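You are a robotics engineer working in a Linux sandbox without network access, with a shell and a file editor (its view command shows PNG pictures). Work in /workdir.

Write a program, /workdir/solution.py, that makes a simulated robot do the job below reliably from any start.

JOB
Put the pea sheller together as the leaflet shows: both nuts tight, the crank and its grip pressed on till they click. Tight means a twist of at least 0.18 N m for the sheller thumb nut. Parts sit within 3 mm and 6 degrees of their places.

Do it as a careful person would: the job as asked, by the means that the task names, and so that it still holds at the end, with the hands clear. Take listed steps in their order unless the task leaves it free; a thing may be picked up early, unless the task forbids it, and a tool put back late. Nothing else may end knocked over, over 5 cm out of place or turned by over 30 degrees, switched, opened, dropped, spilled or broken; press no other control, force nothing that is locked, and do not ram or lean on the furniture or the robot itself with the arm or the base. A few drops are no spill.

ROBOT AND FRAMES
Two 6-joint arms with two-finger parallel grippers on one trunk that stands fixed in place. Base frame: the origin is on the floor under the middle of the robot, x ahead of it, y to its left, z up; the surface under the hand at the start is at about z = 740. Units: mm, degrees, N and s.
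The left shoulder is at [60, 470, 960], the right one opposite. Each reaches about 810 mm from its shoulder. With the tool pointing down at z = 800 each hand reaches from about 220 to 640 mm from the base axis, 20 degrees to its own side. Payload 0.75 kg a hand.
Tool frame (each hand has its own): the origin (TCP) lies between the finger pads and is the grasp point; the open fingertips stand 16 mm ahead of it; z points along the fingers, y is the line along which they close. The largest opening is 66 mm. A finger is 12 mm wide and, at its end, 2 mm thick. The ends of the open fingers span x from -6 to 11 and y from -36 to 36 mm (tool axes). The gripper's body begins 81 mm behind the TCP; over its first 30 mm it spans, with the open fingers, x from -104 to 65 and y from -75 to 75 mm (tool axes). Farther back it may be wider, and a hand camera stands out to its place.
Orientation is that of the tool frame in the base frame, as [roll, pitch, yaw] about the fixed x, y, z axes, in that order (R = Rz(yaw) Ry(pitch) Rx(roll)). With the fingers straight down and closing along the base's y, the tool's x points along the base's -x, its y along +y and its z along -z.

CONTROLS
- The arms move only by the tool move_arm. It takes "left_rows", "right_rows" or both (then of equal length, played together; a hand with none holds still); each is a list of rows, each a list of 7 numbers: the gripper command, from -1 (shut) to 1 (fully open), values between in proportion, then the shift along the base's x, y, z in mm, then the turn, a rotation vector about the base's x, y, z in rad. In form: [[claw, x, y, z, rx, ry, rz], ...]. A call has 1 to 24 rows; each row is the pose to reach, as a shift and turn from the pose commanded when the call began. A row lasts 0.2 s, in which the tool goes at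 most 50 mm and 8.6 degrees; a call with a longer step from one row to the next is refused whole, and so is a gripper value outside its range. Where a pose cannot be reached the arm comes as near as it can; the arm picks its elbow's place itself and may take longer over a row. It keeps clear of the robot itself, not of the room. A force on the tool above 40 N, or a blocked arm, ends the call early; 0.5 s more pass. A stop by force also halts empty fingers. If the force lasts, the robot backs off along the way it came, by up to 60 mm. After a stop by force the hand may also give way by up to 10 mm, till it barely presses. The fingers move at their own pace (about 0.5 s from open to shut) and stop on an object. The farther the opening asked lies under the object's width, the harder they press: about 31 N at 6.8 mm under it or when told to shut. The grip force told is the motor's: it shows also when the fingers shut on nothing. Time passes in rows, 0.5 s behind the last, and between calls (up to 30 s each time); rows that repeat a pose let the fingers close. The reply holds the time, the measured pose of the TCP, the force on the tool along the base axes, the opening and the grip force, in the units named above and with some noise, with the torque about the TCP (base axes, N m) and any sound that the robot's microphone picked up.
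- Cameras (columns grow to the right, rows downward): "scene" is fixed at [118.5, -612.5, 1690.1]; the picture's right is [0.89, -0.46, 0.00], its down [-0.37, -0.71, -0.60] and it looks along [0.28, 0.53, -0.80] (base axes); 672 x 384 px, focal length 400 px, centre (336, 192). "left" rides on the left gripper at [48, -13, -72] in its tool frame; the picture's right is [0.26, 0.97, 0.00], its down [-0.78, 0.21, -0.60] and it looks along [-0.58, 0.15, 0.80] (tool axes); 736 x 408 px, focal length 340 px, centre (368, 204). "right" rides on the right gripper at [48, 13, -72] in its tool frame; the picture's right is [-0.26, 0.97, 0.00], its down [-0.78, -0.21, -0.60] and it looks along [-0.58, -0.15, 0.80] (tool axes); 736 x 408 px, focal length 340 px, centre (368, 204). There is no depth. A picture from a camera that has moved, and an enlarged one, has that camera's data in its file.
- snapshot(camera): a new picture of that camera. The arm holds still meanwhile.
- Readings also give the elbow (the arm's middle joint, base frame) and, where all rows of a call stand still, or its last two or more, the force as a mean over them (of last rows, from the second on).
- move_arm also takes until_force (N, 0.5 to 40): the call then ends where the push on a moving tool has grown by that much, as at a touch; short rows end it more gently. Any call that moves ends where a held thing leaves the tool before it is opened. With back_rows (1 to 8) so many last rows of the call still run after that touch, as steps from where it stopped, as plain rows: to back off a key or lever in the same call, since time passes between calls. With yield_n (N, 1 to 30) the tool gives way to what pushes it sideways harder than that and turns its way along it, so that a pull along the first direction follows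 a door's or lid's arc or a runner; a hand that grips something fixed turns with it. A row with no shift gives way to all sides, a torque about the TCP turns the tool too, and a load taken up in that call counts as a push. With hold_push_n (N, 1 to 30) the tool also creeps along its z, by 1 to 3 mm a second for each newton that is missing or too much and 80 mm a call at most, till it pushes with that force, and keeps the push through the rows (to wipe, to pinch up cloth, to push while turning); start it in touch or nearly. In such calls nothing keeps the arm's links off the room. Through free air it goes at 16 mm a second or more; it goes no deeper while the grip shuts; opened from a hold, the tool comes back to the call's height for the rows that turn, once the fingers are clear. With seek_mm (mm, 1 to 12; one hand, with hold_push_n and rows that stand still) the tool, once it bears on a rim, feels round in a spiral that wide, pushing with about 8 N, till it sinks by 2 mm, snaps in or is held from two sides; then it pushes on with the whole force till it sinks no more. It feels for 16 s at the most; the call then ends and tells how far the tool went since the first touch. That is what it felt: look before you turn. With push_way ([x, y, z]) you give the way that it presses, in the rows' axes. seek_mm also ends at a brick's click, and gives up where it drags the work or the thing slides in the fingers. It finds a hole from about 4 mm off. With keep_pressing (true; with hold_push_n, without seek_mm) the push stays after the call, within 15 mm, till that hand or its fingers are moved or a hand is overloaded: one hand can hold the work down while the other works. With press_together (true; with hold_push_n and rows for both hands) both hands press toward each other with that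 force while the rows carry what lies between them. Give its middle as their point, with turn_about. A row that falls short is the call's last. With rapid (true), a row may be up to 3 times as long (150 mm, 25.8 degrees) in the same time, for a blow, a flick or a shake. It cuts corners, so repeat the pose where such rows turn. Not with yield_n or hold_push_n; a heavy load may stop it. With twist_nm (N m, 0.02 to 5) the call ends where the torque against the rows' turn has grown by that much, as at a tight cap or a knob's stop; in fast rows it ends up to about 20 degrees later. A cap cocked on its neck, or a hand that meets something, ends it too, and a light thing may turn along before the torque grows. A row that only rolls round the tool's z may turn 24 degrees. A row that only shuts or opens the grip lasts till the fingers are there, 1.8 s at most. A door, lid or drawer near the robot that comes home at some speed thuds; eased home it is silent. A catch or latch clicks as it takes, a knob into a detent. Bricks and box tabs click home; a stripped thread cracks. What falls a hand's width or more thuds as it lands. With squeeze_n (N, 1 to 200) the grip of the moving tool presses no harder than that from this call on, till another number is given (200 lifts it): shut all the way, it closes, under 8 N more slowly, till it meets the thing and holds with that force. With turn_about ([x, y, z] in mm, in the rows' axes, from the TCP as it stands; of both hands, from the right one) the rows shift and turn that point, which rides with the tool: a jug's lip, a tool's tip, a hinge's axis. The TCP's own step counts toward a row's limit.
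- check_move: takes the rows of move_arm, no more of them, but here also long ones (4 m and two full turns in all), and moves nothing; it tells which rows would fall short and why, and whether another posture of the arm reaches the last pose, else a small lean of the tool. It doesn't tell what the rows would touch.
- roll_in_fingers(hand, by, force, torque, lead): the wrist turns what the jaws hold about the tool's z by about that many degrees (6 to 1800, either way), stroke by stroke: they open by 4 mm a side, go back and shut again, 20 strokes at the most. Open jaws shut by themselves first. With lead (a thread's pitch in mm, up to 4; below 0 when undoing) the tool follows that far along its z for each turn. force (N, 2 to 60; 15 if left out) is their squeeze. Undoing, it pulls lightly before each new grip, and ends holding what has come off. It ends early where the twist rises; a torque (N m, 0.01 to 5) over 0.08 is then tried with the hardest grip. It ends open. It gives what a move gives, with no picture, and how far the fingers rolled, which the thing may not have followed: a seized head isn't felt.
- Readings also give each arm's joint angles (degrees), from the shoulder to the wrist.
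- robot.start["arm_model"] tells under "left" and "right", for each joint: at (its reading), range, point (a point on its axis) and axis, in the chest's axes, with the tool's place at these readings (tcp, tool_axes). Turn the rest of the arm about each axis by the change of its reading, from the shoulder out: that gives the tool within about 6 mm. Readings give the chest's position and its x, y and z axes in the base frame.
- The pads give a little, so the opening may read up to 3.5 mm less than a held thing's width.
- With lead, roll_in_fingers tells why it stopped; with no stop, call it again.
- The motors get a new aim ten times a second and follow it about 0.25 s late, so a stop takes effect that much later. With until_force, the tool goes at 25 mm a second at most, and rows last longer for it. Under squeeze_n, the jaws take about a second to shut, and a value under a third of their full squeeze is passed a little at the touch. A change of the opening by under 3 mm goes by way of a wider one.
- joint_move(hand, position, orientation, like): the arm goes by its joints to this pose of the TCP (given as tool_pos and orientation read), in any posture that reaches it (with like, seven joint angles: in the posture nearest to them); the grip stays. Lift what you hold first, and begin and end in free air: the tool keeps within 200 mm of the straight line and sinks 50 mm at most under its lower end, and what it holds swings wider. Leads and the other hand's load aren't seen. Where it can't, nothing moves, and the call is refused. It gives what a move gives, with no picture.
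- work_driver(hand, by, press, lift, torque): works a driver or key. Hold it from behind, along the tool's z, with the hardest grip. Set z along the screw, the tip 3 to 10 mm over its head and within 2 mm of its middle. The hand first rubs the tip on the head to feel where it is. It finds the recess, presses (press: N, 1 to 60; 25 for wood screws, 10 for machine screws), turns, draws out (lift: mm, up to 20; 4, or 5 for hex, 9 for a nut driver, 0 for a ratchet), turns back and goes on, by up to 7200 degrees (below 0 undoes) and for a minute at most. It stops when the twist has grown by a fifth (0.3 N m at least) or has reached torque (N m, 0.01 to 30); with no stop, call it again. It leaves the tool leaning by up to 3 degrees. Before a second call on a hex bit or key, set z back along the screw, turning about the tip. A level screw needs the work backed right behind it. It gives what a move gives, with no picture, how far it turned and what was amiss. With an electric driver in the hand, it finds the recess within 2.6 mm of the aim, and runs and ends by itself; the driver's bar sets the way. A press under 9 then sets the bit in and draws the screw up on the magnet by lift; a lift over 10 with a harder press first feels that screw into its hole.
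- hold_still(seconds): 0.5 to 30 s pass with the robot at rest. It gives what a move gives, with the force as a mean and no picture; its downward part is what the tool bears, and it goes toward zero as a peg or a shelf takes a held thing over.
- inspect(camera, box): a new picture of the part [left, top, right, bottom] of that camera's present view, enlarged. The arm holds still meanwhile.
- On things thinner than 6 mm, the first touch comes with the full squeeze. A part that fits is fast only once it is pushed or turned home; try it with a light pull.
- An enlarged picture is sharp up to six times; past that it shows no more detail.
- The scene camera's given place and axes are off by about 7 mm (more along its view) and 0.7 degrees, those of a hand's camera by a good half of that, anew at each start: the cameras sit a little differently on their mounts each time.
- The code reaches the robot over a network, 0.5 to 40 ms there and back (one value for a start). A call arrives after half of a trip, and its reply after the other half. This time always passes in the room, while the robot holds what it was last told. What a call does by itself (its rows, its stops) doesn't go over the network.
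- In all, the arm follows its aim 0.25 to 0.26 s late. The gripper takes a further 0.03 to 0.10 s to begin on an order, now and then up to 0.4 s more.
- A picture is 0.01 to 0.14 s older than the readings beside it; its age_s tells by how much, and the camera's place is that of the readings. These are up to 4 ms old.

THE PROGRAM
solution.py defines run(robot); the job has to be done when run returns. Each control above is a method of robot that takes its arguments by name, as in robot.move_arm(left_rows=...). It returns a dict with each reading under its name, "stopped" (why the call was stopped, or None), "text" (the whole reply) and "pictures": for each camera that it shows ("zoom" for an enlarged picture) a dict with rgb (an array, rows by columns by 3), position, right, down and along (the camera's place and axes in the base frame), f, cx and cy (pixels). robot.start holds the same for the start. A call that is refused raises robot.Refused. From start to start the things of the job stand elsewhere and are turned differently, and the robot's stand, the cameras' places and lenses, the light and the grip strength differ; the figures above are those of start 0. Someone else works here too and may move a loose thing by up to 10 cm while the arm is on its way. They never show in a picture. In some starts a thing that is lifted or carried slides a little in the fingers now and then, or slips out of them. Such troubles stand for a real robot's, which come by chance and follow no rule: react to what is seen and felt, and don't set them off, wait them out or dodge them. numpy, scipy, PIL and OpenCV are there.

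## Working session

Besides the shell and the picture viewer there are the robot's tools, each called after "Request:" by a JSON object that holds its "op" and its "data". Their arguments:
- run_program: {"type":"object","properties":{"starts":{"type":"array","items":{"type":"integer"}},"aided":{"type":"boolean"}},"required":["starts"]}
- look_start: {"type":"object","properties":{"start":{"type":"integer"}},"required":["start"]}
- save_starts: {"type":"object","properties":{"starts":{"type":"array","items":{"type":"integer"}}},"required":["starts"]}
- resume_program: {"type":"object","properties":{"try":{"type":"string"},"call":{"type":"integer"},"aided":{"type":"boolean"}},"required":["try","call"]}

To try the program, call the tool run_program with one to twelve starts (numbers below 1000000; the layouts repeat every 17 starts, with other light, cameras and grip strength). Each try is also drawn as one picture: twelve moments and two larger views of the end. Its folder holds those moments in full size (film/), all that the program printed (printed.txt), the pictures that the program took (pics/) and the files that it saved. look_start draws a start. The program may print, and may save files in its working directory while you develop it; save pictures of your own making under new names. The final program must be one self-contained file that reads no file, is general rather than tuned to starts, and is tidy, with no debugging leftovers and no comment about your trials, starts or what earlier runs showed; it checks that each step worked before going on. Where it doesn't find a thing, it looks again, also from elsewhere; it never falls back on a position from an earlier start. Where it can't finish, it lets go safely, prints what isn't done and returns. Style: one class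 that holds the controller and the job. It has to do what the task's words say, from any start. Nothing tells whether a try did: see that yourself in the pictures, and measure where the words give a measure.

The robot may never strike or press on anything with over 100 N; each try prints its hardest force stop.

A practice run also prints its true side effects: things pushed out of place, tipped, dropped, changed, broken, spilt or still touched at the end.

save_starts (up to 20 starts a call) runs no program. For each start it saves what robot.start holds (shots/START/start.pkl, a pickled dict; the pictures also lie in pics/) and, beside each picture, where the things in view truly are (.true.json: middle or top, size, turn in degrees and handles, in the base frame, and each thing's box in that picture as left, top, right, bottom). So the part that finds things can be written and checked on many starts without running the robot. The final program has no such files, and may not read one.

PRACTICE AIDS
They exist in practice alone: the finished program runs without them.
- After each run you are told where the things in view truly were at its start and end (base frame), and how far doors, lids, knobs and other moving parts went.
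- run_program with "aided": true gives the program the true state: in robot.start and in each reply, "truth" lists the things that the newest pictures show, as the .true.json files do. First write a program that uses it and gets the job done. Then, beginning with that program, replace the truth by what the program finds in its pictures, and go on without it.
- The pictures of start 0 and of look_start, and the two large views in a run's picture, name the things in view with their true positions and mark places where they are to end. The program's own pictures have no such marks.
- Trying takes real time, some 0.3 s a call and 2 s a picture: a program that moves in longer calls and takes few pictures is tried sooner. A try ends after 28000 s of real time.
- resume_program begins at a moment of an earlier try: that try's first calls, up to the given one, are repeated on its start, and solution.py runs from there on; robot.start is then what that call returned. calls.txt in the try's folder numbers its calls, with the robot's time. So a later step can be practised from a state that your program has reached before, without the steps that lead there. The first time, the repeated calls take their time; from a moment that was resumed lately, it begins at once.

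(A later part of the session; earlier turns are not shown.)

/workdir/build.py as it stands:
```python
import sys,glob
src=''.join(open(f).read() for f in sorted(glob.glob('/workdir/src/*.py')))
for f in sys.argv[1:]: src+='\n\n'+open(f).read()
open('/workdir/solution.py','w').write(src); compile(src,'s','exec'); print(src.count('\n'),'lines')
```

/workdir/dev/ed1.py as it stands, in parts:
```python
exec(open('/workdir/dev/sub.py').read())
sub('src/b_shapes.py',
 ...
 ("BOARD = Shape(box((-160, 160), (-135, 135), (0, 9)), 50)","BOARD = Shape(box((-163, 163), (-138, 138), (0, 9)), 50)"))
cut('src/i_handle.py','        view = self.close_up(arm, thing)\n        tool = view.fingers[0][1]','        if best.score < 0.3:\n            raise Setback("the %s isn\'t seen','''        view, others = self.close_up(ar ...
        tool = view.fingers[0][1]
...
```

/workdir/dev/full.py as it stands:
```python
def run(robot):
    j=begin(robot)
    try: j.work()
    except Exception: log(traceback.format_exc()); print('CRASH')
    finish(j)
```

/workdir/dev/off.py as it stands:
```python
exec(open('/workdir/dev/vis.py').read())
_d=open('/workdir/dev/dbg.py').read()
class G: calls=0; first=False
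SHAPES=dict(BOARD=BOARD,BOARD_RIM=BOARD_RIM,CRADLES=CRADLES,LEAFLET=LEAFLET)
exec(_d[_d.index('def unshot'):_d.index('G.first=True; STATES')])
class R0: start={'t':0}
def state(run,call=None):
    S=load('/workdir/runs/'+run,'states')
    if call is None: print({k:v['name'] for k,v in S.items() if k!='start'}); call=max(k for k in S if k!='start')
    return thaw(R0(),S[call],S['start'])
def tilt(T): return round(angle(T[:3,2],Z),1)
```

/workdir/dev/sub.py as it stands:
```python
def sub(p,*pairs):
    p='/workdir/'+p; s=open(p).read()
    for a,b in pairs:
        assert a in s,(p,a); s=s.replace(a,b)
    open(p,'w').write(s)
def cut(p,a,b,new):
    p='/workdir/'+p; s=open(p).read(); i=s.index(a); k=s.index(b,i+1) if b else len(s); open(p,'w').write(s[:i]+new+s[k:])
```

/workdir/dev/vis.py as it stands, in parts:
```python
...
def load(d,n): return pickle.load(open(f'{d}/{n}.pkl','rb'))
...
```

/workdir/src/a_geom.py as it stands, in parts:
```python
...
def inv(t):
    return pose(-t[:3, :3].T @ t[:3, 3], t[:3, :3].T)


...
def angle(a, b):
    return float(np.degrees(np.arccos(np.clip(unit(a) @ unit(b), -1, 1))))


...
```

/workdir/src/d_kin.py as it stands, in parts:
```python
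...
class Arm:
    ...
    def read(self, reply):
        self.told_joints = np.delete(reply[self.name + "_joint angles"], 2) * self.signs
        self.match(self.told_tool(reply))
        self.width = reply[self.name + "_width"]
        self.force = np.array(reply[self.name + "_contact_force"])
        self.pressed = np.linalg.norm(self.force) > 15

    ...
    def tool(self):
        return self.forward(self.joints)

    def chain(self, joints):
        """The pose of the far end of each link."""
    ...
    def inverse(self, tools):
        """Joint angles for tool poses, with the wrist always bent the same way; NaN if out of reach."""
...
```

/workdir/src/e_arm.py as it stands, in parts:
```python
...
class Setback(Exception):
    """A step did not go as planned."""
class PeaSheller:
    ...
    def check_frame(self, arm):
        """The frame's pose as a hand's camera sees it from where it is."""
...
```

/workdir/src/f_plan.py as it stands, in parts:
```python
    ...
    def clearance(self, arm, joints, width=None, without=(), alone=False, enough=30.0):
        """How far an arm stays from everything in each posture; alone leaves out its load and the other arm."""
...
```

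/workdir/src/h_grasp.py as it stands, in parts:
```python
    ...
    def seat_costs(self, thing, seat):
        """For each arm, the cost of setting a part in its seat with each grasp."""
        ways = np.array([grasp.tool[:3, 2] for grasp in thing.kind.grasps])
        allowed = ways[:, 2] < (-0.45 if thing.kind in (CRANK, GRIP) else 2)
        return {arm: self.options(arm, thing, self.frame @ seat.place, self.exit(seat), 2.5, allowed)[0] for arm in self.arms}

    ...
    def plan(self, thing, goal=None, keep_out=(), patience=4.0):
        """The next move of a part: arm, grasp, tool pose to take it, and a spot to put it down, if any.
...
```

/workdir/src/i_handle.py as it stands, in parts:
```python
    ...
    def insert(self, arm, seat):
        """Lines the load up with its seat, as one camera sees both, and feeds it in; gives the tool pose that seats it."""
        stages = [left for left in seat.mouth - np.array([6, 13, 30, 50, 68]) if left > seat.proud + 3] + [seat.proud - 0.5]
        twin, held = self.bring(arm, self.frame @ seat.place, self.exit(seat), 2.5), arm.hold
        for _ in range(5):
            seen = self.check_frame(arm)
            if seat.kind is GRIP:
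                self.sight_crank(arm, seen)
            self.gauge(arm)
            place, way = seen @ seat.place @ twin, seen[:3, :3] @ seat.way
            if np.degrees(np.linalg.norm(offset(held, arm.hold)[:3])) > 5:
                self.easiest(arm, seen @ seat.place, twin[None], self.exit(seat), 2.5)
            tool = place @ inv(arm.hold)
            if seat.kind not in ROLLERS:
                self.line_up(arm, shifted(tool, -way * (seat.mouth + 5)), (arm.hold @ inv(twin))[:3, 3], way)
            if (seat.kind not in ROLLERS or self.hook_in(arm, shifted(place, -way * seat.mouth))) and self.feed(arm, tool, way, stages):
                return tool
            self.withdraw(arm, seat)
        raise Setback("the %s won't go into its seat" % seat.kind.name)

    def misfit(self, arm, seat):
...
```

```bash
cd /workdir && cat > /tmp/e3.py <<'EOF'
exec(open('/workdir/dev/sub.py').read())
sub('src/i_handle.py',
('''        for _ in range(5):
            seen = self.check_frame(arm)
''','''        for _ in range(4):
            seen = self.check_frame(arm)
'''),('''        raise Setback("the %s won't go into its seat" % seat.kind.name)
''','''        self.mishaps.append((arm, tool))
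        raise Setback("the %s won't go into its seat" % seat.kind.name)
'''))
EOF
python3 /tmp/e3.py; cat > /tmp/t6.py <<'EOF'
exec(open('/workdir/dev/off.py').read())
import time
for run,call in (('030_start42',None),('030_start43',None)):
    S=load('runs/'+run,'states'); k=[k for k in S if k!='start' and S[k]['name']=='white pea catcher'][0]
    j=state(run,k)
    for th in list(j.things):
        if min(np.linalg.norm((th.centre-a.shoulder)[:2]) for a in j.arms)>630:
            seat=[s for s in itertools.chain(*j.steps) if s.kind is th.kind][0]
            t=time.time(); p=j.plan(th,goal=j.seat_costs(th,seat))
            q=p.arm.inverse(p.tool); hold=inv(p.tool)@th.pose
            across=max((hold @ th.kind.twins @ p.grasp.tool)[:, :3, 1], key=lambda axis: axis[1])
            print(th.kind.name,th.centre,p.arm.name,'way',p.tool[:3,2],'y',p.tool[:3,1],'q',q.round(1),'w',p.grasp.width,'off',angle(across,Y),'spot',None if p.spot is None else p.spot[:3,3],'clear',j.clearance(p.arm,q,p.grasp.width+8,[th],True),'%.1fs'%(time.time()-t))
EOF
python3 /tmp/t6.py; python3 build.py dev/dbg.py dev/full.py
```

```text
pressure block [734.57 278.29 752.53] left way [ 0.57 -0.   -0.82] y [-0.02 -1.   -0.01] q [-19.1  65.4  43.4  17.3  38.9 151.9] w 7 off 0.0 spot [454.56 155.01 749.25] clear [10.05] 3.2s
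thumb nut [663.77  84.5  748.91] left way [ 0.67 -0.18 -0.72] y [0.26 0.97 0.  ] q [-36.9  67.6  44.2  31.5  30.  -44. ] w 26.6 off 0.0 spot None clear [5.59] 3.1s
spring [594.64 119.92 747.03] left way [ 0.02 -0.5  -0.87] y [-1.   -0.04 -0.  ] q [ -24.5   66.1   42.5  -30.7   60.6 -104. ] w 13.4 off 0.0 spot None clear [1.45] 5.8s
bearing fork [670.88 141.4  764.6 ] left way [ 0.29 -0.65 -0.71] y [ 0.91  0.41 -0.  ] q [-18.5  65.   44.9 -46.2  46.3  73.3] w 20 off 6.999995919110777 spot None clear [9.98] 1.9s
spring [702.33 378.54 748.79] left way [ 0.26  0.04 -0.97] y [ 0.14 -0.99 -0.  ] q [ -9.6  67.8  34.4   5.1  63.5 160.4] w 13.4 off 0.0 spot None clear [6.65] 1.2s
2508 lines
```

Request:
{"op": "run_program", "data": {"starts": [59,60,61,68,54,55,56,57,58,66,65,64]}}

```text
start 59: the program ran to its end; ended at 1390 s after 1065 calls; force stops 0; side effects: none; picture: runs/031_start59/film.png
truly, at the start (base frame, mm): sheller frame middle [445.0, -29.0, 822.0], turned -89.0 degrees; bronze bearing fork middle [348.0, 84.0, 764.0], turned -158.0 degrees; black pressure block middle [736.0, 279.0, 752.0], turned -151.0 degrees; roller spring middle [596.0, 120.0, 747.0], turned 4.0 degrees; tin pod guide middle [519.0, -521.0, 754.0], turned -9.0 degrees; bronze bearing fork middle [586.0, 443.0, 750.0], turned 61.0 degrees; black pressure block middle [494.0, 123.0, 757.0], turned -22.0 degrees; roller spring middle [307.0, 83.0, 749.0], turned -58.0 degrees; tin pod guide middle [523.0, -147.0, 754.0], turned 179.0 degrees; white pea catcher middle [358.0, -255.0, 764.0], turned 176.0 degrees; yellow hull catcher middle [463.0, -247.0, 764.0], turned -90.0 degrees; green drive roller middle [615.0, 278.0, 766.0], turned -179.0 degrees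; cream top roller middle [550.0, 290.0, 766.0], turned -169.0 degrees; blue bridge plate middle [376.0, -415.0, 761.0], turned -86.0 degrees; sheller thumb nut middle [469.0, 285.0, 757.0], turned -46.0 degrees; sheller thumb nut middle [668.0, 90.0, 748.0], turned 5.0 degrees
truly, at the end (base frame, mm): sheller frame middle [378.0, 0.0, 822.0], turned -91.0 degrees; tin pod guide middle [419.0, -1.0, 824.0], turned -92.0 degrees; tin pod guide middle [337.0, 1.0, 824.0], turned 89.0 degrees; white pea catcher middle [314.0, 3.0, 767.0], turned -91.0 degrees; yellow hull catcher middle [442.0, -1.0, 767.0], turned -91.0 degrees; green drive roller middle [377.0, -11.0, 813.0], turned -1.0 degrees; blue bridge plate middle [379.0, -1.0, 893.0], turned -91.0 degrees; sheller thumb nut middle [399.0, 61.0, 897.0], turned 157.0 degrees; sheller thumb nut middle [396.0, -63.0, 897.0], turned -118.0 degrees; sheller crank middle [377.0, -95.0, 788.0], turned -1.0 degrees; black crank grip middle [378.0, -109.0, 761.0], turned 179.0 degrees; sheller guide board middle [496.0, -322.0, 759.0], turned -90.0 degrees; sheller roller board middle [499.0, 271.0, 759.0], turned -90.0 degrees
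setback: the thumb nut has left the fingers
The pea sheller is put together.

start 60: the program ran to its end; ended at 1408 s after 1117 calls; force stops 1, the hardest at 42 N; side effects: none; picture: runs/031_start60/film.png
truly, at the start (base frame, mm): sheller frame middle [530.0, 25.0, 822.0], turned -87.0 degrees; bronze bearing fork middle [447.0, 321.0, 773.0], turned 24.0 degrees; black pressure block middle [345.0, 186.0, 761.0], turned 143.0 degrees; roller spring middle [698.0, 379.0, 749.0], turned 114.0 degrees; tin pod guide middle [501.0, -104.0, 754.0], turned -2.0 degrees; bronze bearing fork middle [664.0, 141.0, 764.0], turned 17.0 degrees; black pressure block middle [387.0, 42.0, 752.0], turned -63.0 degrees; roller spring middle [506.0, 341.0, 758.0], turned -62.0 degrees; tin pod guide middle [615.0, -230.0, 763.0], turned -90.0 degrees; white pea catcher middle [533.0, -322.0, 764.0], turned -130.0 degrees; yellow hull catcher middle [468.0, -205.0, 764.0], turned -90.0 degrees; green drive roller middle [615.0, 328.0, 766.0], turned 177.0 degrees; cream top roller middle [550.0, 340.0, 766.0], turned 123.0 degrees; blue bridge plate middle [470.0, -459.0, 757.0], turned -147.0 degrees; sheller thumb nut middle [357.0, 314.0, 757.0], turned -117.0 degrees; sheller thumb nut middle [309.0, 359.0, 748.0], turned -88.0 degrees
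truly, at the end (base frame, mm): sheller frame middle [379.0, 15.0, 822.0], turned -90.0 degrees; bronze bearing fork middle [379.0, 78.0, 824.0], turned -90.0 degrees; tin pod guide middle [337.0, 15.0, 824.0], turned -89.0 degrees; bronze bearing fork middle [380.0, -47.0, 824.0], turned 91.0 degrees; black pressure block middle [379.0, 77.0, 861.0], turned 91.0 degrees; tin pod guide middle [421.0, 16.0, 824.0], turned -89.0 degrees; white pea catcher middle [315.0, 14.0, 767.0], turned -89.0 degrees; yellow hull catcher middle [443.0, 15.0, 767.0], turned -90.0 degrees; green drive roller middle [380.0, 5.0, 813.0], turned -180.0 degrees; cream top roller middle [379.0, 16.0, 843.0], turned -179.0 degrees; blue bridge plate middle [380.0, 14.0, 893.0], turned -90.0 degrees; sheller thumb nut middle [398.0, 77.0, 897.0], turned -101.0 degrees; sheller thumb nut middle [399.0, -47.0, 897.0], turned -85.0 degrees; sheller crank middle [376.0, -80.0, 788.0], turned -180.0 degrees; black crank grip middle [372.0, -94.0, 762.0], turned -180.0 degrees; sheller roller board middle [497.0, 321.0, 759.0], turned -90.0 degrees
setback: the arm was stopped: stopped in row 15 (left hand): the force on the tool passed its limit at 42 N (the readings are from after the stop); the commanded pose is now the measured one
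The pea sheller is put together.

start 61: the program ran to its end; ended at 1511 s after 1150 calls; force stops 0; side effects: none; picture: runs/031_start61/film.png
truly, at the start (base frame, mm): sheller frame middle [439.0, 90.0, 822.0], turned 109.0 degrees; bronze bearing fork middle [739.0, 394.0, 764.0], turned -157.0 degrees; black pressure block middle [340.0, 536.0, 750.0], turned 148.0 degrees; roller spring middle [508.0, 226.0, 749.0], turned -99.0 degrees; tin pod guide middle [545.0, -180.0, 763.0], turned -90.0 degrees; bronze bearing fork middle [368.0, 439.0, 773.0], turned -160.0 degrees; black pressure block middle [454.0, 289.0, 761.0], turned 115.0 degrees; roller spring middle [605.0, 188.0, 749.0], turned 58.0 degrees; tin pod guide middle [615.0, -180.0, 763.0], turned -90.0 degrees; yellow hull catcher middle [468.0, -155.0, 764.0], turned -90.0 degrees; green drive roller middle [615.0, 391.0, 766.0], turned -170.0 degrees; cream top roller middle [550.0, 402.0, 766.0], turned -159.0 degrees; blue bridge plate middle [571.0, -421.0, 757.0], turned -131.0 degrees; sheller thumb nut middle [624.0, 138.0, 748.0], turned 167.0 degrees; sheller thumb nut middle [475.0, 395.0, 757.0], turned 32.0 degrees; sheller crank middle [365.0, -233.0, 763.0], turned 169.0 degrees
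truly, at the end (base frame, mm): sheller frame middle [387.0, 88.0, 822.0], turned 95.0 degrees; tin pod guide middle [429.0, 91.0, 824.0], turned 95.0 degrees; bronze bearing fork middle [393.0, 26.0, 824.0], turned -85.0 degrees; black pressure block middle [392.0, 26.0, 861.0], turned 95.0 degrees; tin pod guide middle [346.0, 85.0, 824.0], turned -85.0 degrees; white pea catcher middle [452.0, 92.0, 767.0], turned 95.0 degrees; yellow hull catcher middle [325.0, 83.0, 767.0], turned -85.0 degrees; green drive roller middle [387.0, 99.0, 813.0], turned -175.0 degrees; cream top roller middle [387.0, 87.0, 843.0], turned -175.0 degrees; blue bridge plate middle [386.0, 88.0, 893.0], turned 94.0 degrees; sheller thumb nut middle [373.0, 24.0, 897.0], turned 70.0 degrees; sheller thumb nut middle [362.0, 148.0, 897.0], turned -14.0 degrees; sheller crank middle [382.0, 182.0, 788.0], turned 4.0 degrees; black crank grip middle [382.0, 197.0, 761.0], turned 5.0 degrees; sheller roller board middle [498.0, 381.0, 759.0], turned -89.0 degrees; sheller guide board middle [500.0, -230.0, 759.0], turned -90.0 degrees
setback: as it is held, the yellow hull catcher can't be set down there
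The pea sheller is put together.

start 68: the program ran to its end; ended at 1334 s after 1023 calls; force stops 0; side effects: none; picture: runs/031_start68/film.png
truly, at the start (base frame, mm): sheller frame middle [366.0, 42.0, 822.0], turned 86.0 degrees; bronze bearing fork middle [443.0, 428.0, 773.0], turned -78.0 degrees; black pressure block middle [278.0, 320.0, 757.0], turned 76.0 degrees; roller spring middle [336.0, 244.0, 758.0], turned 102.0 degrees; tin pod guide middle [513.0, -118.0, 754.0], turned 3.0 degrees; bronze bearing fork middle [374.0, 163.0, 764.0], turned -1.0 degrees; black pressure block middle [519.0, 229.0, 761.0], turned -68.0 degrees; roller spring middle [349.0, 510.0, 749.0], turned -177.0 degrees; tin pod guide middle [565.0, -230.0, 763.0], turned -90.0 degrees; white pea catcher middle [319.0, -194.0, 764.0], turned 77.0 degrees; yellow hull catcher middle [557.0, 61.0, 755.0], turned 71.0 degrees; green drive roller middle [565.0, 328.0, 766.0], turned -176.0 degrees; cream top roller middle [500.0, 340.0, 766.0], turned -167.0 degrees; blue bridge plate middle [475.0, -442.0, 759.0], turned 62.0 degrees; sheller thumb nut middle [494.0, 170.0, 753.0], turned -76.0 degrees; sheller thumb nut middle [469.0, 234.0, 757.0], turned -173.0 degrees
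truly, at the end (base frame, mm): sheller frame middle [350.0, 26.0, 822.0], turned 90.0 degrees; tin pod guide middle [392.0, 27.0, 824.0], turned -90.0 degrees; tin pod guide middle [308.0, 27.0, 824.0], turned -90.0 degrees; white pea catcher middle [415.0, 27.0, 767.0], turned 90.0 degrees; yellow hull catcher middle [286.0, 26.0, 767.0], turned 90.0 degrees; blue bridge plate middle [350.0, 27.0, 893.0], turned 90.0 degrees; sheller thumb nut middle [330.0, -36.0, 897.0], turned -55.0 degrees; sheller thumb nut middle [330.0, 88.0, 897.0], turned 67.0 degrees; sheller crank middle [352.0, 121.0, 788.0], turned 0.0 degrees; black crank grip middle [353.0, 135.0, 761.0], turned 0.0 degrees; sheller roller board middle [445.0, 320.0, 759.0], turned -90.0 degrees; sheller guide board middle [450.0, -280.0, 759.0], turned -90.0 degrees
The pea sheller is put together.

start 54: the program ran to its end; ended at 1469 s after 1137 calls; force stops 0; side effects: none; picture: runs/031_start54/film.png
truly, at the start (base frame, mm): sheller frame middle [535.0, 75.0, 822.0], turned -90.0 degrees; bronze bearing fork middle [565.0, 185.0, 755.0], turned 4.0 degrees; black pressure block middle [426.0, 338.0, 761.0], turned -77.0 degrees; roller spring middle [326.0, 208.0, 749.0], turned -88.0 degrees; tin pod guide middle [362.0, -71.0, 761.0], turned 85.0 degrees; bronze bearing fork middle [677.0, 385.0, 764.0], turned 162.0 degrees; black pressure block middle [316.0, 289.0, 752.0], turned -154.0 degrees; roller spring middle [469.0, 197.0, 749.0], turned -142.0 degrees; tin pod guide middle [597.0, -334.0, 763.0], turned -90.0 degrees; white pea catcher middle [346.0, -385.0, 762.0], turned 124.0 degrees; yellow hull catcher middle [468.0, -155.0, 764.0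], turned -90.0 degrees; green drive roller middle [615.0, 378.0, 766.0], turned 180.0 degrees; cream top roller middle [550.0, 390.0, 766.0], turned -180.0 degrees; blue bridge plate middle [457.0, -363.0, 761.0], turned 77.0 degrees; sheller thumb nut middle [350.0, 160.0, 748.0], turned -27.0 degrees; sheller thumb nut middle [348.0, 104.0, 748.0], turned 61.0 degrees
truly, at the end (base frame, mm): sheller frame middle [381.0, 115.0, 822.0], turned -93.0 degrees; black pressure block middle [377.0, 54.0, 861.0], turned -93.0 degrees; tin pod guide middle [340.0, 117.0, 824.0], turned 87.0 degrees; bronze bearing fork middle [378.0, 53.0, 824.0], turned -93.0 degrees; tin pod guide middle [423.0, 112.0, 824.0], turned 87.0 degrees; white pea catcher middle [318.0, 119.0, 767.0], turned -93.0 degrees; yellow hull catcher middle [446.0, 112.0, 767.0], turned 87.0 degrees; green drive roller middle [380.0, 104.0, 813.0], turned 177.0 degrees; cream top roller middle [381.0, 116.0, 843.0], turned 177.0 degrees; blue bridge plate middle [383.0, 115.0, 893.0], turned -93.0 degrees; sheller thumb nut middle [397.0, 52.0, 897.0], turned 68.0 degrees; sheller thumb nut middle [404.0, 176.0, 897.0], turned -107.0 degrees; sheller crank middle [378.0, 20.0, 788.0], turned -3.0 degrees; black crank grip middle [379.0, 6.0, 761.0], turned 177.0 degrees; sheller roller board middle [499.0, 371.0, 759.0], turned -90.0 degrees; sheller guide board middle [500.0, -230.0, 759.0], turned -90.0 degrees
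The pea sheller is put together.

start 55: the program ran to its end; ended at 1279 s after 989 calls; force stops 0; side effects: none; picture: runs/031_start55/film.png
truly, at the start (base frame, mm): sheller frame middle [496.0, 60.0, 822.0], turned -97.0 degrees; bronze bearing fork middle [363.0, 479.0, 764.0], turned 116.0 degrees; roller spring middle [270.0, 139.0, 749.0], turned 92.0 degrees; tin pod guide middle [454.0, -180.0, 763.0], turned 136.0 degrees; bronze bearing fork middle [269.0, 209.0, 768.0], turned 77.0 degrees; black pressure block middle [337.0, 393.0, 761.0], turned 31.0 degrees; roller spring middle [306.0, 443.0, 758.0], turned -125.0 degrees; tin pod guide middle [565.0, -230.0, 763.0], turned -90.0 degrees; white pea catcher middle [319.0, 67.0, 755.0], turned -155.0 degrees; yellow hull catcher middle [318.0, -360.0, 764.0], turned 101.0 degrees; green drive roller middle [565.0, 328.0, 766.0], turned 175.0 degrees; cream top roller middle [500.0, 340.0, 766.0], turned -175.0 degrees; blue bridge plate middle [491.0, -463.0, 758.0], turned -59.0 degrees; sheller thumb nut middle [363.0, 230.0, 757.0], turned -144.0 degrees; sheller thumb nut middle [316.0, -89.0, 748.0], turned 167.0 degrees; sheller crank middle [434.0, -302.0, 763.0], turned -41.0 degrees
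truly, at the end (base frame, mm): sheller frame middle [349.0, 79.0, 822.0], turned -84.0 degrees; bronze bearing fork middle [355.0, 18.0, 824.0], turned 96.0 degrees; black pressure block middle [355.0, 18.0, 861.0], turned 95.0 degrees; tin pod guide middle [306.0, 75.0, 824.0], turned 96.0 degrees; tin pod guide middle [390.0, 83.0, 824.0], turned -84.0 degrees; white pea catcher middle [284.0, 72.0, 767.0], turned 96.0 degrees; yellow hull catcher middle [412.0, 85.0, 767.0], turned -85.0 degrees; green drive roller middle [349.0, 68.0, 813.0], turned 6.0 degrees; cream top roller middle [349.0, 80.0, 843.0], turned 6.0 degrees; blue bridge plate middle [350.0, 78.0, 893.0], turned -85.0 degrees; sheller thumb nut middle [362.0, 143.0, 897.0], turned 64.0 degrees; sheller thumb nut middle [375.0, 19.0, 897.0], turned 58.0 degrees; sheller crank middle [358.0, -15.0, 788.0], turned 6.0 degrees; black crank grip middle [360.0, -29.0, 761.0], turned -174.0 degrees; sheller roller board middle [449.0, 320.0, 759.0], turned -90.0 degrees; sheller guide board middle [450.0, -280.0, 759.0], turned -90.0 degrees
setback: the frame isn't where it was
setback: the frame isn't where it was
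setback: the frame isn't where it was
setback: the frame isn't where it was
setback: the arm was stopped: stopped in row 2 (left hand): the held thing left the tool; the commanded pose is now the measured one
The pea sheller is put together.

start 56: the program ran to its end; ended at 1272 s after 970 calls; force stops 0; side effects: none; picture: runs/031_start56/film.png
truly, at the start (base frame, mm): sheller frame middle [514.0, 0.0, 822.0], turned -78.0 degrees; bronze bearing fork middle [311.0, 122.0, 764.0], turned 113.0 degrees; black pressure block middle [381.0, 287.0, 761.0], turned 11.0 degrees; roller spring middle [555.0, 205.0, 758.0], turned -173.0 degrees; tin pod guide middle [393.0, -190.0, 763.0], turned -60.0 degrees; bronze bearing fork middle [528.0, 155.0, 764.0], turned 1.0 degrees; black pressure block middle [371.0, 430.0, 761.0], turned -122.0 degrees; roller spring middle [393.0, 481.0, 749.0], turned -133.0 degrees; tin pod guide middle [565.0, -230.0, 763.0], turned -90.0 degrees; white pea catcher middle [405.0, -326.0, 764.0], turned 102.0 degrees; yellow hull catcher middle [319.0, 20.0, 755.0], turned -142.0 degrees; green drive roller middle [565.0, 328.0, 766.0], turned 179.0 degrees; cream top roller middle [500.0, 340.0, 766.0], turned 129.0 degrees; blue bridge plate middle [558.0, -423.0, 760.0], turned -92.0 degrees; sheller thumb nut middle [442.0, 298.0, 757.0], turned 67.0 degrees; sheller thumb nut middle [478.0, 132.0, 748.0], turned 57.0 degrees
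truly, at the end (base frame, mm): sheller frame middle [350.0, 93.0, 822.0], turned -91.0 degrees; tin pod guide middle [309.0, 95.0, 824.0], turned -91.0 degrees; bronze bearing fork middle [349.0, 31.0, 824.0], turned 89.0 degrees; black pressure block middle [349.0, 31.0, 861.0], turned -92.0 degrees; roller spring middle [349.0, 31.0, 872.0], turned 1.0 degrees; tin pod guide middle [392.0, 93.0, 824.0], turned 88.0 degrees; white pea catcher middle [287.0, 95.0, 767.0], turned -92.0 degrees; yellow hull catcher middle [414.0, 91.0, 767.0], turned 88.0 degrees; green drive roller middle [350.0, 82.0, 813.0], turned -1.0 degrees; cream top roller middle [351.0, 93.0, 843.0], turned -1.0 degrees; blue bridge plate middle [351.0, 94.0, 893.0], turned -92.0 degrees; sheller thumb nut middle [369.0, 31.0, 897.0], turned 111.0 degrees; sheller thumb nut middle [372.0, 155.0, 897.0], turned -107.0 degrees; sheller crank middle [350.0, -2.0, 788.0], turned -1.0 degrees; black crank grip middle [351.0, -16.0, 761.0], turned 179.0 degrees; sheller roller board middle [447.0, 320.0, 759.0], turned -90.0 degrees
The pea sheller is put together.

start 57: the program ran to its end; ended at 1488 s after 1181 calls; force stops 0; side effects: none; picture: runs/031_start57/film.png
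truly, at the start (base frame, mm): sheller frame middle [535.0, -25.0, 822.0], turned -90.0 degrees; bronze bearing fork middle [363.0, 260.0, 773.0], turned 15.0 degrees; black pressure block middle [375.0, 29.0, 752.0], turned 138.0 degrees; roller spring middle [394.0, -37.0, 749.0], turned -131.0 degrees; tin pod guide middle [340.0, -108.0, 754.0], turned 94.0 degrees; bronze bearing fork middle [305.0, 263.0, 764.0], turned -175.0 degrees; black pressure block middle [413.0, 418.0, 757.0], turned 43.0 degrees; roller spring middle [571.0, -139.0, 749.0], turned -115.0 degrees; tin pod guide middle [589.0, -232.0, 763.0], turned -46.0 degrees; white pea catcher middle [348.0, -312.0, 764.0], turned 51.0 degrees; yellow hull catcher middle [450.0, -184.0, 762.0], turned 88.0 degrees; green drive roller middle [615.0, 278.0, 766.0], turned 180.0 degrees; cream top roller middle [550.0, 290.0, 766.0], turned -170.0 degrees; blue bridge plate middle [542.0, -478.0, 760.0], turned 85.0 degrees; sheller thumb nut middle [511.0, 86.0, 748.0], turned -105.0 degrees; sheller thumb nut middle [348.0, 494.0, 748.0], turned 70.0 degrees
truly, at the end (base frame, mm): sheller frame middle [377.0, 3.0, 822.0], turned -90.0 degrees; white pea catcher middle [314.0, 4.0, 767.0], turned 90.0 degrees; yellow hull catcher middle [443.0, 5.0, 767.0], turned 90.0 degrees; blue bridge plate middle [379.0, 4.0, 893.0], turned -90.0 degrees; sheller thumb nut middle [397.0, 65.0, 897.0], turned -72.0 degrees; sheller thumb nut middle [398.0, -59.0, 897.0], turned 30.0 degrees; sheller crank middle [380.0, -92.0, 788.0], turned 1.0 degrees; black crank grip middle [382.0, -106.0, 761.0], turned -179.0 degrees; sheller guide board middle [500.0, -330.0, 759.0], turned -90.0 degrees;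 sheller roller board middle [498.0, 270.0, 759.0], turned -90.0 degrees
setback: the pod guide has moved
setback: the arm was stopped: stopped in row 10 (left hand): the held thing left the tool; the commanded pose is now the measured one
The pea sheller is put together.

start 58: the program ran to its end; ended at 1674 s after 1134 calls; force stops 0; side effects: none; picture: runs/031_start58/film.png
truly, at the start (base frame, mm): sheller frame middle [559.0, -6.0, 822.0], turned 91.0 degrees; bronze bearing fork middle [633.0, 474.0, 764.0], turned -72.0 degrees; black pressure block middle [625.0, 119.0, 755.0], turned 60.0 degrees; tin pod guide middle [563.0, -138.0, 754.0], turned -10.0 degrees; bronze bearing fork middle [384.0, 326.0, 773.0], turned -20.0 degrees; black pressure block middle [480.0, 111.0, 752.0], turned 120.0 degrees; roller spring middle [404.0, 7.0, 749.0], turned 132.0 degrees; tin pod guide middle [573.0, -306.0, 763.0], turned 85.0 degrees; white pea catcher middle [365.0, -206.0, 764.0], turned -118.0 degrees; yellow hull catcher middle [468.0, -255.0, 764.0], turned -90.0 degrees; green drive roller middle [615.0, 278.0, 766.0], turned -171.0 degrees; cream top roller middle [550.0, 290.0, 766.0], turned -161.0 degrees; blue bridge plate middle [541.0, -453.0, 761.0], turned 0.0 degrees; sheller thumb nut middle [384.0, 92.0, 748.0], turned -126.0 degrees; sheller thumb nut middle [459.0, 420.0, 748.0], turned 105.0 degrees; sheller crank middle [439.0, -362.0, 763.0], turned 119.0 degrees
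truly, at the end (base frame, mm): sheller frame middle [377.0, -21.0, 822.0], turned 90.0 degrees; tin pod guide middle [418.0, -20.0, 824.0], turned -90.0 degrees; bronze bearing fork middle [378.0, -83.0, 824.0], turned -90.0 degrees; white pea catcher middle [442.0, -21.0, 767.0], turned -90.0 degrees; yellow hull catcher middle [314.0, -20.0, 767.0], turned -89.0 degrees; sheller crank middle [378.0, 74.0, 788.0], turned 0.0 degrees; black crank grip middle [380.0, 88.0, 761.0], turned -180.0 degrees; sheller guide board middle [500.0, -330.0, 759.0], turned -90.0 degrees; sheller roller board middle [498.0, 270.0, 759.0], turned -90.0 degrees
setback: the bearing fork won't go into its seat
setback: the spring isn't where it was
The pea sheller is put together.

start 66: the program ran to its end; ended at 1311 s after 1038 calls; force stops 0; side effects: none; picture: runs/031_start66/film.png
truly, at the start (base frame, mm): sheller frame middle [368.0, 166.0, 822.0], turned -87.0 degrees; bronze bearing fork middle [265.0, 502.0, 764.0], turned 178.0 degrees; black pressure block middle [406.0, 412.0, 761.0], turned -5.0 degrees; roller spring middle [382.0, 519.0, 758.0], turned -119.0 degrees; tin pod guide middle [567.0, 119.0, 754.0], turned 126.0 degrees; bronze bearing fork middle [578.0, 600.0, 764.0], turned -149.0 degrees; black pressure block middle [291.0, 639.0, 752.0], turned -7.0 degrees; tin pod guide middle [565.0, -130.0, 763.0], turned -90.0 degrees; white pea catcher middle [319.0, 4.0, 755.0], turned -9.0 degrees; yellow hull catcher middle [418.0, -105.0, 764.0], turned -90.0 degrees; green drive roller middle [565.0, 428.0, 766.0], turned 172.0 degrees; cream top roller middle [500.0, 440.0, 766.0], turned 128.0 degrees; blue bridge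 plate middle [466.0, -369.0, 757.0], turned -118.0 degrees; sheller thumb nut middle [268.0, 443.0, 748.0], turned -40.0 degrees; sheller thumb nut middle [478.0, 312.0, 757.0], turned 60.0 degrees; sheller crank middle [267.0, -263.0, 754.0], turned 75.0 degrees
truly, at the end (base frame, mm): sheller frame middle [371.0, 175.0, 822.0], turned -84.0 degrees; tin pod guide middle [330.0, 170.0, 824.0], turned 95.0 degrees; bronze bearing fork middle [378.0, 113.0, 824.0], turned 96.0 degrees; black pressure block middle [378.0, 113.0, 861.0], turned -84.0 degrees; tin pod guide middle [413.0, 178.0, 824.0], turned -84.0 degrees; white pea catcher middle [308.0, 167.0, 767.0], turned -84.0 degrees; yellow hull catcher middle [436.0, 180.0, 767.0], turned 96.0 degrees; green drive roller middle [373.0, 164.0, 813.0], turned 6.0 degrees; cream top roller middle [371.0, 176.0, 843.0], turned 6.0 degrees; blue bridge plate middle [373.0, 175.0, 893.0], turned -85.0 degrees; sheller thumb nut middle [397.0, 115.0, 897.0], turned -52.0 degrees; sheller thumb nut middle [385.0, 238.0, 897.0], turned 145.0 degrees; sheller crank middle [382.0, 80.0, 788.0], turned 6.0 degrees; black crank grip middle [385.0, 66.0, 761.0], turned 6.0 degrees; sheller roller board middle [449.0, 420.0, 759.0], turned -90.0 degrees; sheller guide board middle [450.0, -180.0, 759.0], turned -90.0 degrees
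setback: as it is held, the green roller can't be set down there
setback: the crank doesn't sit in its seat
The pea sheller is put together.

start 65: the program ran to its end; ended at 1377 s after 1237 calls; force stops 0; side effects: none; picture: runs/031_start65/film.png
truly, at the start (base frame, mm): sheller frame middle [512.0, 165.0, 822.0], turned 149.0 degrees; bronze bearing fork middle [408.0, 629.0, 764.0], turned 135.0 degrees; black pressure block middle [315.0, 348.0, 752.0], turned 103.0 degrees; roller spring middle [465.0, 317.0, 747.0], turned -171.0 degrees; tin pod guide middle [545.0, -80.0, 763.0], turned -90.0 degrees; bronze bearing fork middle [340.0, 213.0, 764.0], turned 121.0 degrees; black pressure block middle [470.0, 443.0, 761.0], turned -82.0 degrees; roller spring middle [333.0, 302.0, 749.0], turned 75.0 degrees; tin pod guide middle [615.0, -80.0, 763.0], turned -90.0 degrees; white pea catcher middle [362.0, -57.0, 764.0], turned -42.0 degrees; yellow hull catcher middle [468.0, -55.0, 764.0], turned -90.0 degrees; green drive roller middle [615.0, 478.0, 766.0], turned 178.0 degrees; cream top roller middle [550.0, 490.0, 766.0], turned -169.0 degrees; blue bridge plate middle [529.0, -286.0, 759.0], turned -66.0 degrees; sheller thumb nut middle [330.0, 562.0, 752.0], turned 64.0 degrees; sheller thumb nut middle [343.0, 430.0, 757.0], turned -2.0 degrees
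truly, at the end (base frame, mm): sheller frame middle [383.0, 92.0, 822.0], turned 94.0 degrees; bronze bearing fork middle [379.0, 154.0, 824.0], turned -86.0 degrees; black pressure block middle [315.0, 348.0, 752.0], turned 103.0 degrees; tin pod guide middle [544.0, -81.0, 763.0], turned -89.0 degrees; bronze bearing fork middle [387.0, 30.0, 824.0], turned 94.0 degrees; black pressure block middle [470.0, 443.0, 761.0], turned -82.0 degrees; roller spring middle [333.0, 302.0, 749.0], turned 75.0 degrees; tin pod guide middle [614.0, -81.0, 763.0], turned -89.0 degrees; white pea catcher middle [448.0, 96.0, 767.0], turned -86.0 degrees; yellow hull catcher middle [320.0, 88.0, 767.0], turned -86.0 degrees; green drive roller middle [616.0, 478.0, 766.0], turned 180.0 degrees; cream top roller middle [383.0, 91.0, 813.0], turned -176.0 degrees; blue bridge plate middle [530.0, -287.0, 759.0], turned -65.0 degrees; sheller thumb nut middle [331.0, 561.0, 751.0], turned 60.0 degrees; sheller thumb nut middle [343.0, 430.0, 757.0], turned -2.0 degrees; sheller crank middle [363.0, -313.0, 754.0], turned 168.0 degrees
stopped: the cream roller couldn't be fitted
not done: cream roller, pressure block, pressure block, spring, spring, pod guide, pod guide, bridge, thumb nut, thumb nut, crank, crank grip

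start 64: the program ran to its end; ended at 1459 s after 1116 calls; force stops 0; side effects: none; picture: runs/031_start64/film.png
truly, at the start (base frame, mm): sheller frame middle [552.0, 16.0, 822.0], turned -96.0 degrees; bronze bearing fork middle [402.0, 485.0, 750.0], turned -36.0 degrees; black pressure block middle [325.0, 358.0, 756.0], turned 157.0 degrees; roller spring middle [333.0, 49.0, 749.0], turned 153.0 degrees; tin pod guide middle [545.0, -230.0, 763.0], turned -90.0 degrees; bronze bearing fork middle [594.0, 159.0, 764.0], turned 94.0 degrees; black pressure block middle [431.0, 138.0, 752.0], turned -19.0 degrees; roller spring middle [585.0, 208.0, 758.0], turned -122.0 degrees; tin pod guide middle [615.0, -230.0, 763.0], turned -90.0 degrees; white pea catcher middle [329.0, -171.0, 762.0], turned -99.0 degrees; yellow hull catcher middle [435.0, -142.0, 764.0], turned 51.0 degrees; green drive roller middle [615.0, 328.0, 766.0], turned 174.0 degrees; cream top roller middle [550.0, 340.0, 766.0], turned -174.0 degrees; blue bridge plate middle [562.0, -370.0, 761.0], turned 0.0 degrees; sheller thumb nut middle [430.0, 233.0, 757.0], turned -43.0 degrees; sheller thumb nut middle [457.0, 330.0, 757.0], turned 133.0 degrees
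truly, at the end (base frame, mm): sheller frame middle [382.0, 95.0, 822.0], turned -87.0 degrees; bronze bearing fork middle [386.0, 33.0, 824.0], turned 93.0 degrees; black pressure block middle [385.0, 33.0, 861.0], turned -87.0 degrees; tin pod guide middle [340.0, 93.0, 824.0], turned -87.0 degrees; tin pod guide middle [424.0, 98.0, 824.0], turned 93.0 degrees; white pea catcher middle [317.0, 91.0, 767.0], turned 93.0 degrees; yellow hull catcher middle [447.0, 97.0, 767.0], turned -87.0 degrees; green drive roller middle [382.0, 84.0, 813.0], turned -177.0 degrees; cream top roller middle [383.0, 96.0, 843.0], turned -176.0 degrees; blue bridge plate middle [383.0, 95.0, 893.0], turned -87.0 degrees; sheller thumb nut middle [399.0, 158.0, 897.0], turned 10.0 degrees; sheller thumb nut middle [405.0, 34.0, 897.0], turned -54.0 degrees; sheller crank middle [389.0, 0.0, 788.0], turned 4.0 degrees; black crank grip middle [391.0, -14.0, 761.0], turned 3.0 degrees; sheller roller board middle [500.0, 320.0, 759.0], turned -90.0 degrees; sheller guide board middle [500.0, -280.0, 759.0], turned -90.0 degrees
setback: the arm was stopped: stopped in row 5 (left hand): the held thing left the tool; the commanded pose is now the measured one
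The pea sheller is put together.
```

```bash
cd /workdir && grep -v "   sight" runs/031_start65/o.txt | cut -c1-200 | sed -n '1,12p;/=====.*green roller/,$p' | head -70; cat > /tmp/t7.py <<'EOF'
exec(open('/workdir/dev/off.py').read())
S=load('runs/031_start65','states')
for k in S:
    if k!='start' and S[k]['name'] in('surveyed','green roller','cream roller','end'):
        print(k,S[k]['name'],[(t['name'],t['pose'][:3,3].round(),round(t['merit'],2),t['sightings'],t['view']) for t in S[k]['things'] if 'roller' in t['name']])
H=load('runs/031_start65','shots')
for i,s in enumerate(H[:260]):
    f=[x for x in s['fits'] if 'roller' in x[0]]
    if f: print(i,s['by'],s['point'],{n:max((round(x[3],2),round(x[4]),x[2][:3,3].round().tolist()) for x in f if x[0]==n) for n in {x[0] for x in f}})
EOF
python3 /tmp/t7.py
```

```text
===== [361 379s] surveyed cpu 150 wall 902
missing ['cream roller']
[390 431s] tow 2 from [509.7 163.1 740.1] 149.47 goal [442.9 128.  740.1] 119.74 got [445.5 126.  740.3] 120.8
[414 469s] tow 2 from [445.5 126.  740.3] 120.8 goal [376.   93.  740.3] 90.0 got [380.9  91.2 740.1] 94.31
===== [414 469s] white pea catcher cpu 156 wall 1002
[418 479s] prepare white pea catcher left at [357.5 -61.5 764. ] moved [-1.8 -2.5  0.1] tilt 0.2 m 0.67 w 2.8 way [-0.3  0.  -1. ] spot [423.1 239.2 740.1] v 279
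[429 492s] pick width 1.9 fit 0.69 415.0 [-0.1  0.  -0.8] hold-nom [ 0.  -0.2  0.   0.3  0.  -0.7]
[430 492s] gauge 0.66 222 d [-0.1 -0.4 -0.2 -0.   0.4  1.9] w 1.9 v 281
[434 510s] gauge 0.71 228 d [ 1.   2.  -0.4 -4.   0.1  3.9] w 1.9 v 282
[435 512s]   settle True [-0.3 -0.8  0.7] [ 0.2  0.1 -0.1] n 0
[442 519s] prepare white pea catcher left at [427.  237.2 755.4] moved [ 2.6 -1.1  0.6] tilt 0.7 m 0.85 w 2.8 way [ 0.  0. -1.] spot None v 283
[449 526s] pick width 1.7 fit 0.83 625.0 [ 0.5  0.1 -0.5] hold-nom [ 0.   0.1  0.  -0.6  0.  -0.2]
===== [560 680s] green roller cpu 189 wall 1266
[566 698s] prepare green roller left at [550.5 477.2 766.2] moved [ -1.4 -22.8  -0.1] tilt 90.7 m 0.69 w 30 way [-1.   0.  -0.3] spot None v 312
[575 707s] pick width 29.0 fit 0.61 535.0 [-0.5  0.7 -0.3] hold-nom [ 0.   0.6  0.   0.5 -0.   0.8]
[576 707s] gauge 0.58 491 d [-0.1 -0.2  0.5 -2.4  0.4 -0.6] w 29.0 v 314
[580 718s] gauge 0.61 501 d [ 0.   0.4 -0.1 -0.2  0.1 -0. ] w 29.0 v 316
[585 724s]   settle True [ 0.4 -0.1 -0.5] [ 0.1 -0.1  0.1] n 4
[586 725s] feed True [ 0.1  0.7 -1. ] [-0.1 -0.1  0.3] calls 1
[588 728s] gauge 0.72 422 d [ 0.  -4.1 -0.2 -0.1 -0.   0.2] w 29.0 v 317
[588 728s] hook_in True roller at [ -1.9  -2.3 108.4] axis [57.1 -1.1  4.5] F [ 0.4 -2.3  1.7]
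[597 743s] feed True [-0.2  1.2  0.4] [-0.2 -0.2  0.4] calls 9
[603 748s] misfit green roller 0.78 586 [-0.1  0.9  0.   0.8 -0.2 -1.1]  v 319
===== [603 748s] cream roller cpu 198 wall 1343
===== [1236 1372s] leave cpu 391 wall 2226
===== [1237 1377s] end cpu 391 wall 2229
361 surveyed [('green roller', array([552., 488., 766.]), np.float64(0.68), 2, 66)]
560 green roller [('green roller', array([552., 488., 766.]), np.float64(0.68), 2, 66)]
603 cream roller [('green roller', array([381.,  91., 813.]), np.float64(0.69), 2, None)]
1237 end [('green roller', array([381.,  91., 813.]), np.float64(0.69), 2, None)]
28 ['scan', 'sweep_table', 'survey'] [617.53 -80.64 754.08] {'cream roller': (0.15, 776, [605.0, -82.0, 770.0])}
53 ['scan', 'sweep_table', 'survey'] [632.19 495.76 754.08] {'green roller': (0.68, 773, [551.0, 490.0, 767.0])}
66 ['scan', 'sweep_table', 'survey'] [551.35 501.73 766.13] {'green roller': (0.75, 753, [551.0, 488.0, 768.0])}
82 ['scan', 'sweep_table', 'survey'] [629.2  494.87 754.08] {'green roller': (0.7, 732, [618.0, 490.0, 766.0])}
99 ['scan', 'sweep_table', 'search'] [716.03 336.79 754.08] {'cream roller': (0.16, 737, [697.0, 329.0, 756.0])}
110 ['scan', 'sweep_table', 'search'] [618.5  488.44 754.08] {'green roller': (0.75, 636, [616.0, 487.0, 766.0])}
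128 ['scan', 'sweep_table', 'search'] [733.59  21.09 754.08] {'cream roller': (0.15, 749, [735.0, 11.0, 756.0])}
139 ['scan', 'sweep_table', 'search'] [629.2  501.68 754.08] {'green roller': (0.71, 890, [617.0, 491.0, 767.0])}
150 ['scan', 'sweep_table', 'search'] [630.2  521.98 754.08] {'green roller': (0.69, 849, [616.0, 496.0, 767.0])}
153 ['scan', 'sweep_table', 'search'] [617.58 513.11 754.08] {'green roller': (0.75, 800, [612.0, 490.0, 766.0])}
165 ['scan', 'sweep_table', 'search'] [636.1  488.38 754.08] {'green roller': (0.68, 569, [617.0, 489.0, 769.0])}
176 ['scan', 'sweep_table', 'search'] [611.38 494.28 754.08] {'green roller': (0.79, 708, [614.0, 486.0, 765.0])}
187 ['scan', 'sweep_table', 'search'] [627.43 488.44 754.08] {'green roller': (0.77, 703, [617.0, 488.0, 765.0])}
200 ['scan', 'sweep_table', 'search'] [619.34 474.12 754.08] {'green roller': (0.81, 848, [617.0, 486.0, 767.0])}
223 ['scan', 'sweep_table', 'search'] [614.23 466.45 754.08] {'green roller': (0.8, 642, [616.0, 484.0, 768.0])}
237 ['scan', 'sweep_table', 'search'] [617.51 495.68 754.08] {'green roller': (0.78, 520, [615.0, 489.0, 766.0])}
244 ['scan', 'sweep_table', 'search'] [613.42 487.18 754.08] {'green roller': (0.79, 482, [618.0, 487.0, 765.0])}
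247 ['scan', 'sweep_table', 'search'] [613.3  492.89 754.08] {'green roller': (0.81, 402, [616.0, 485.0, 767.0])}
```

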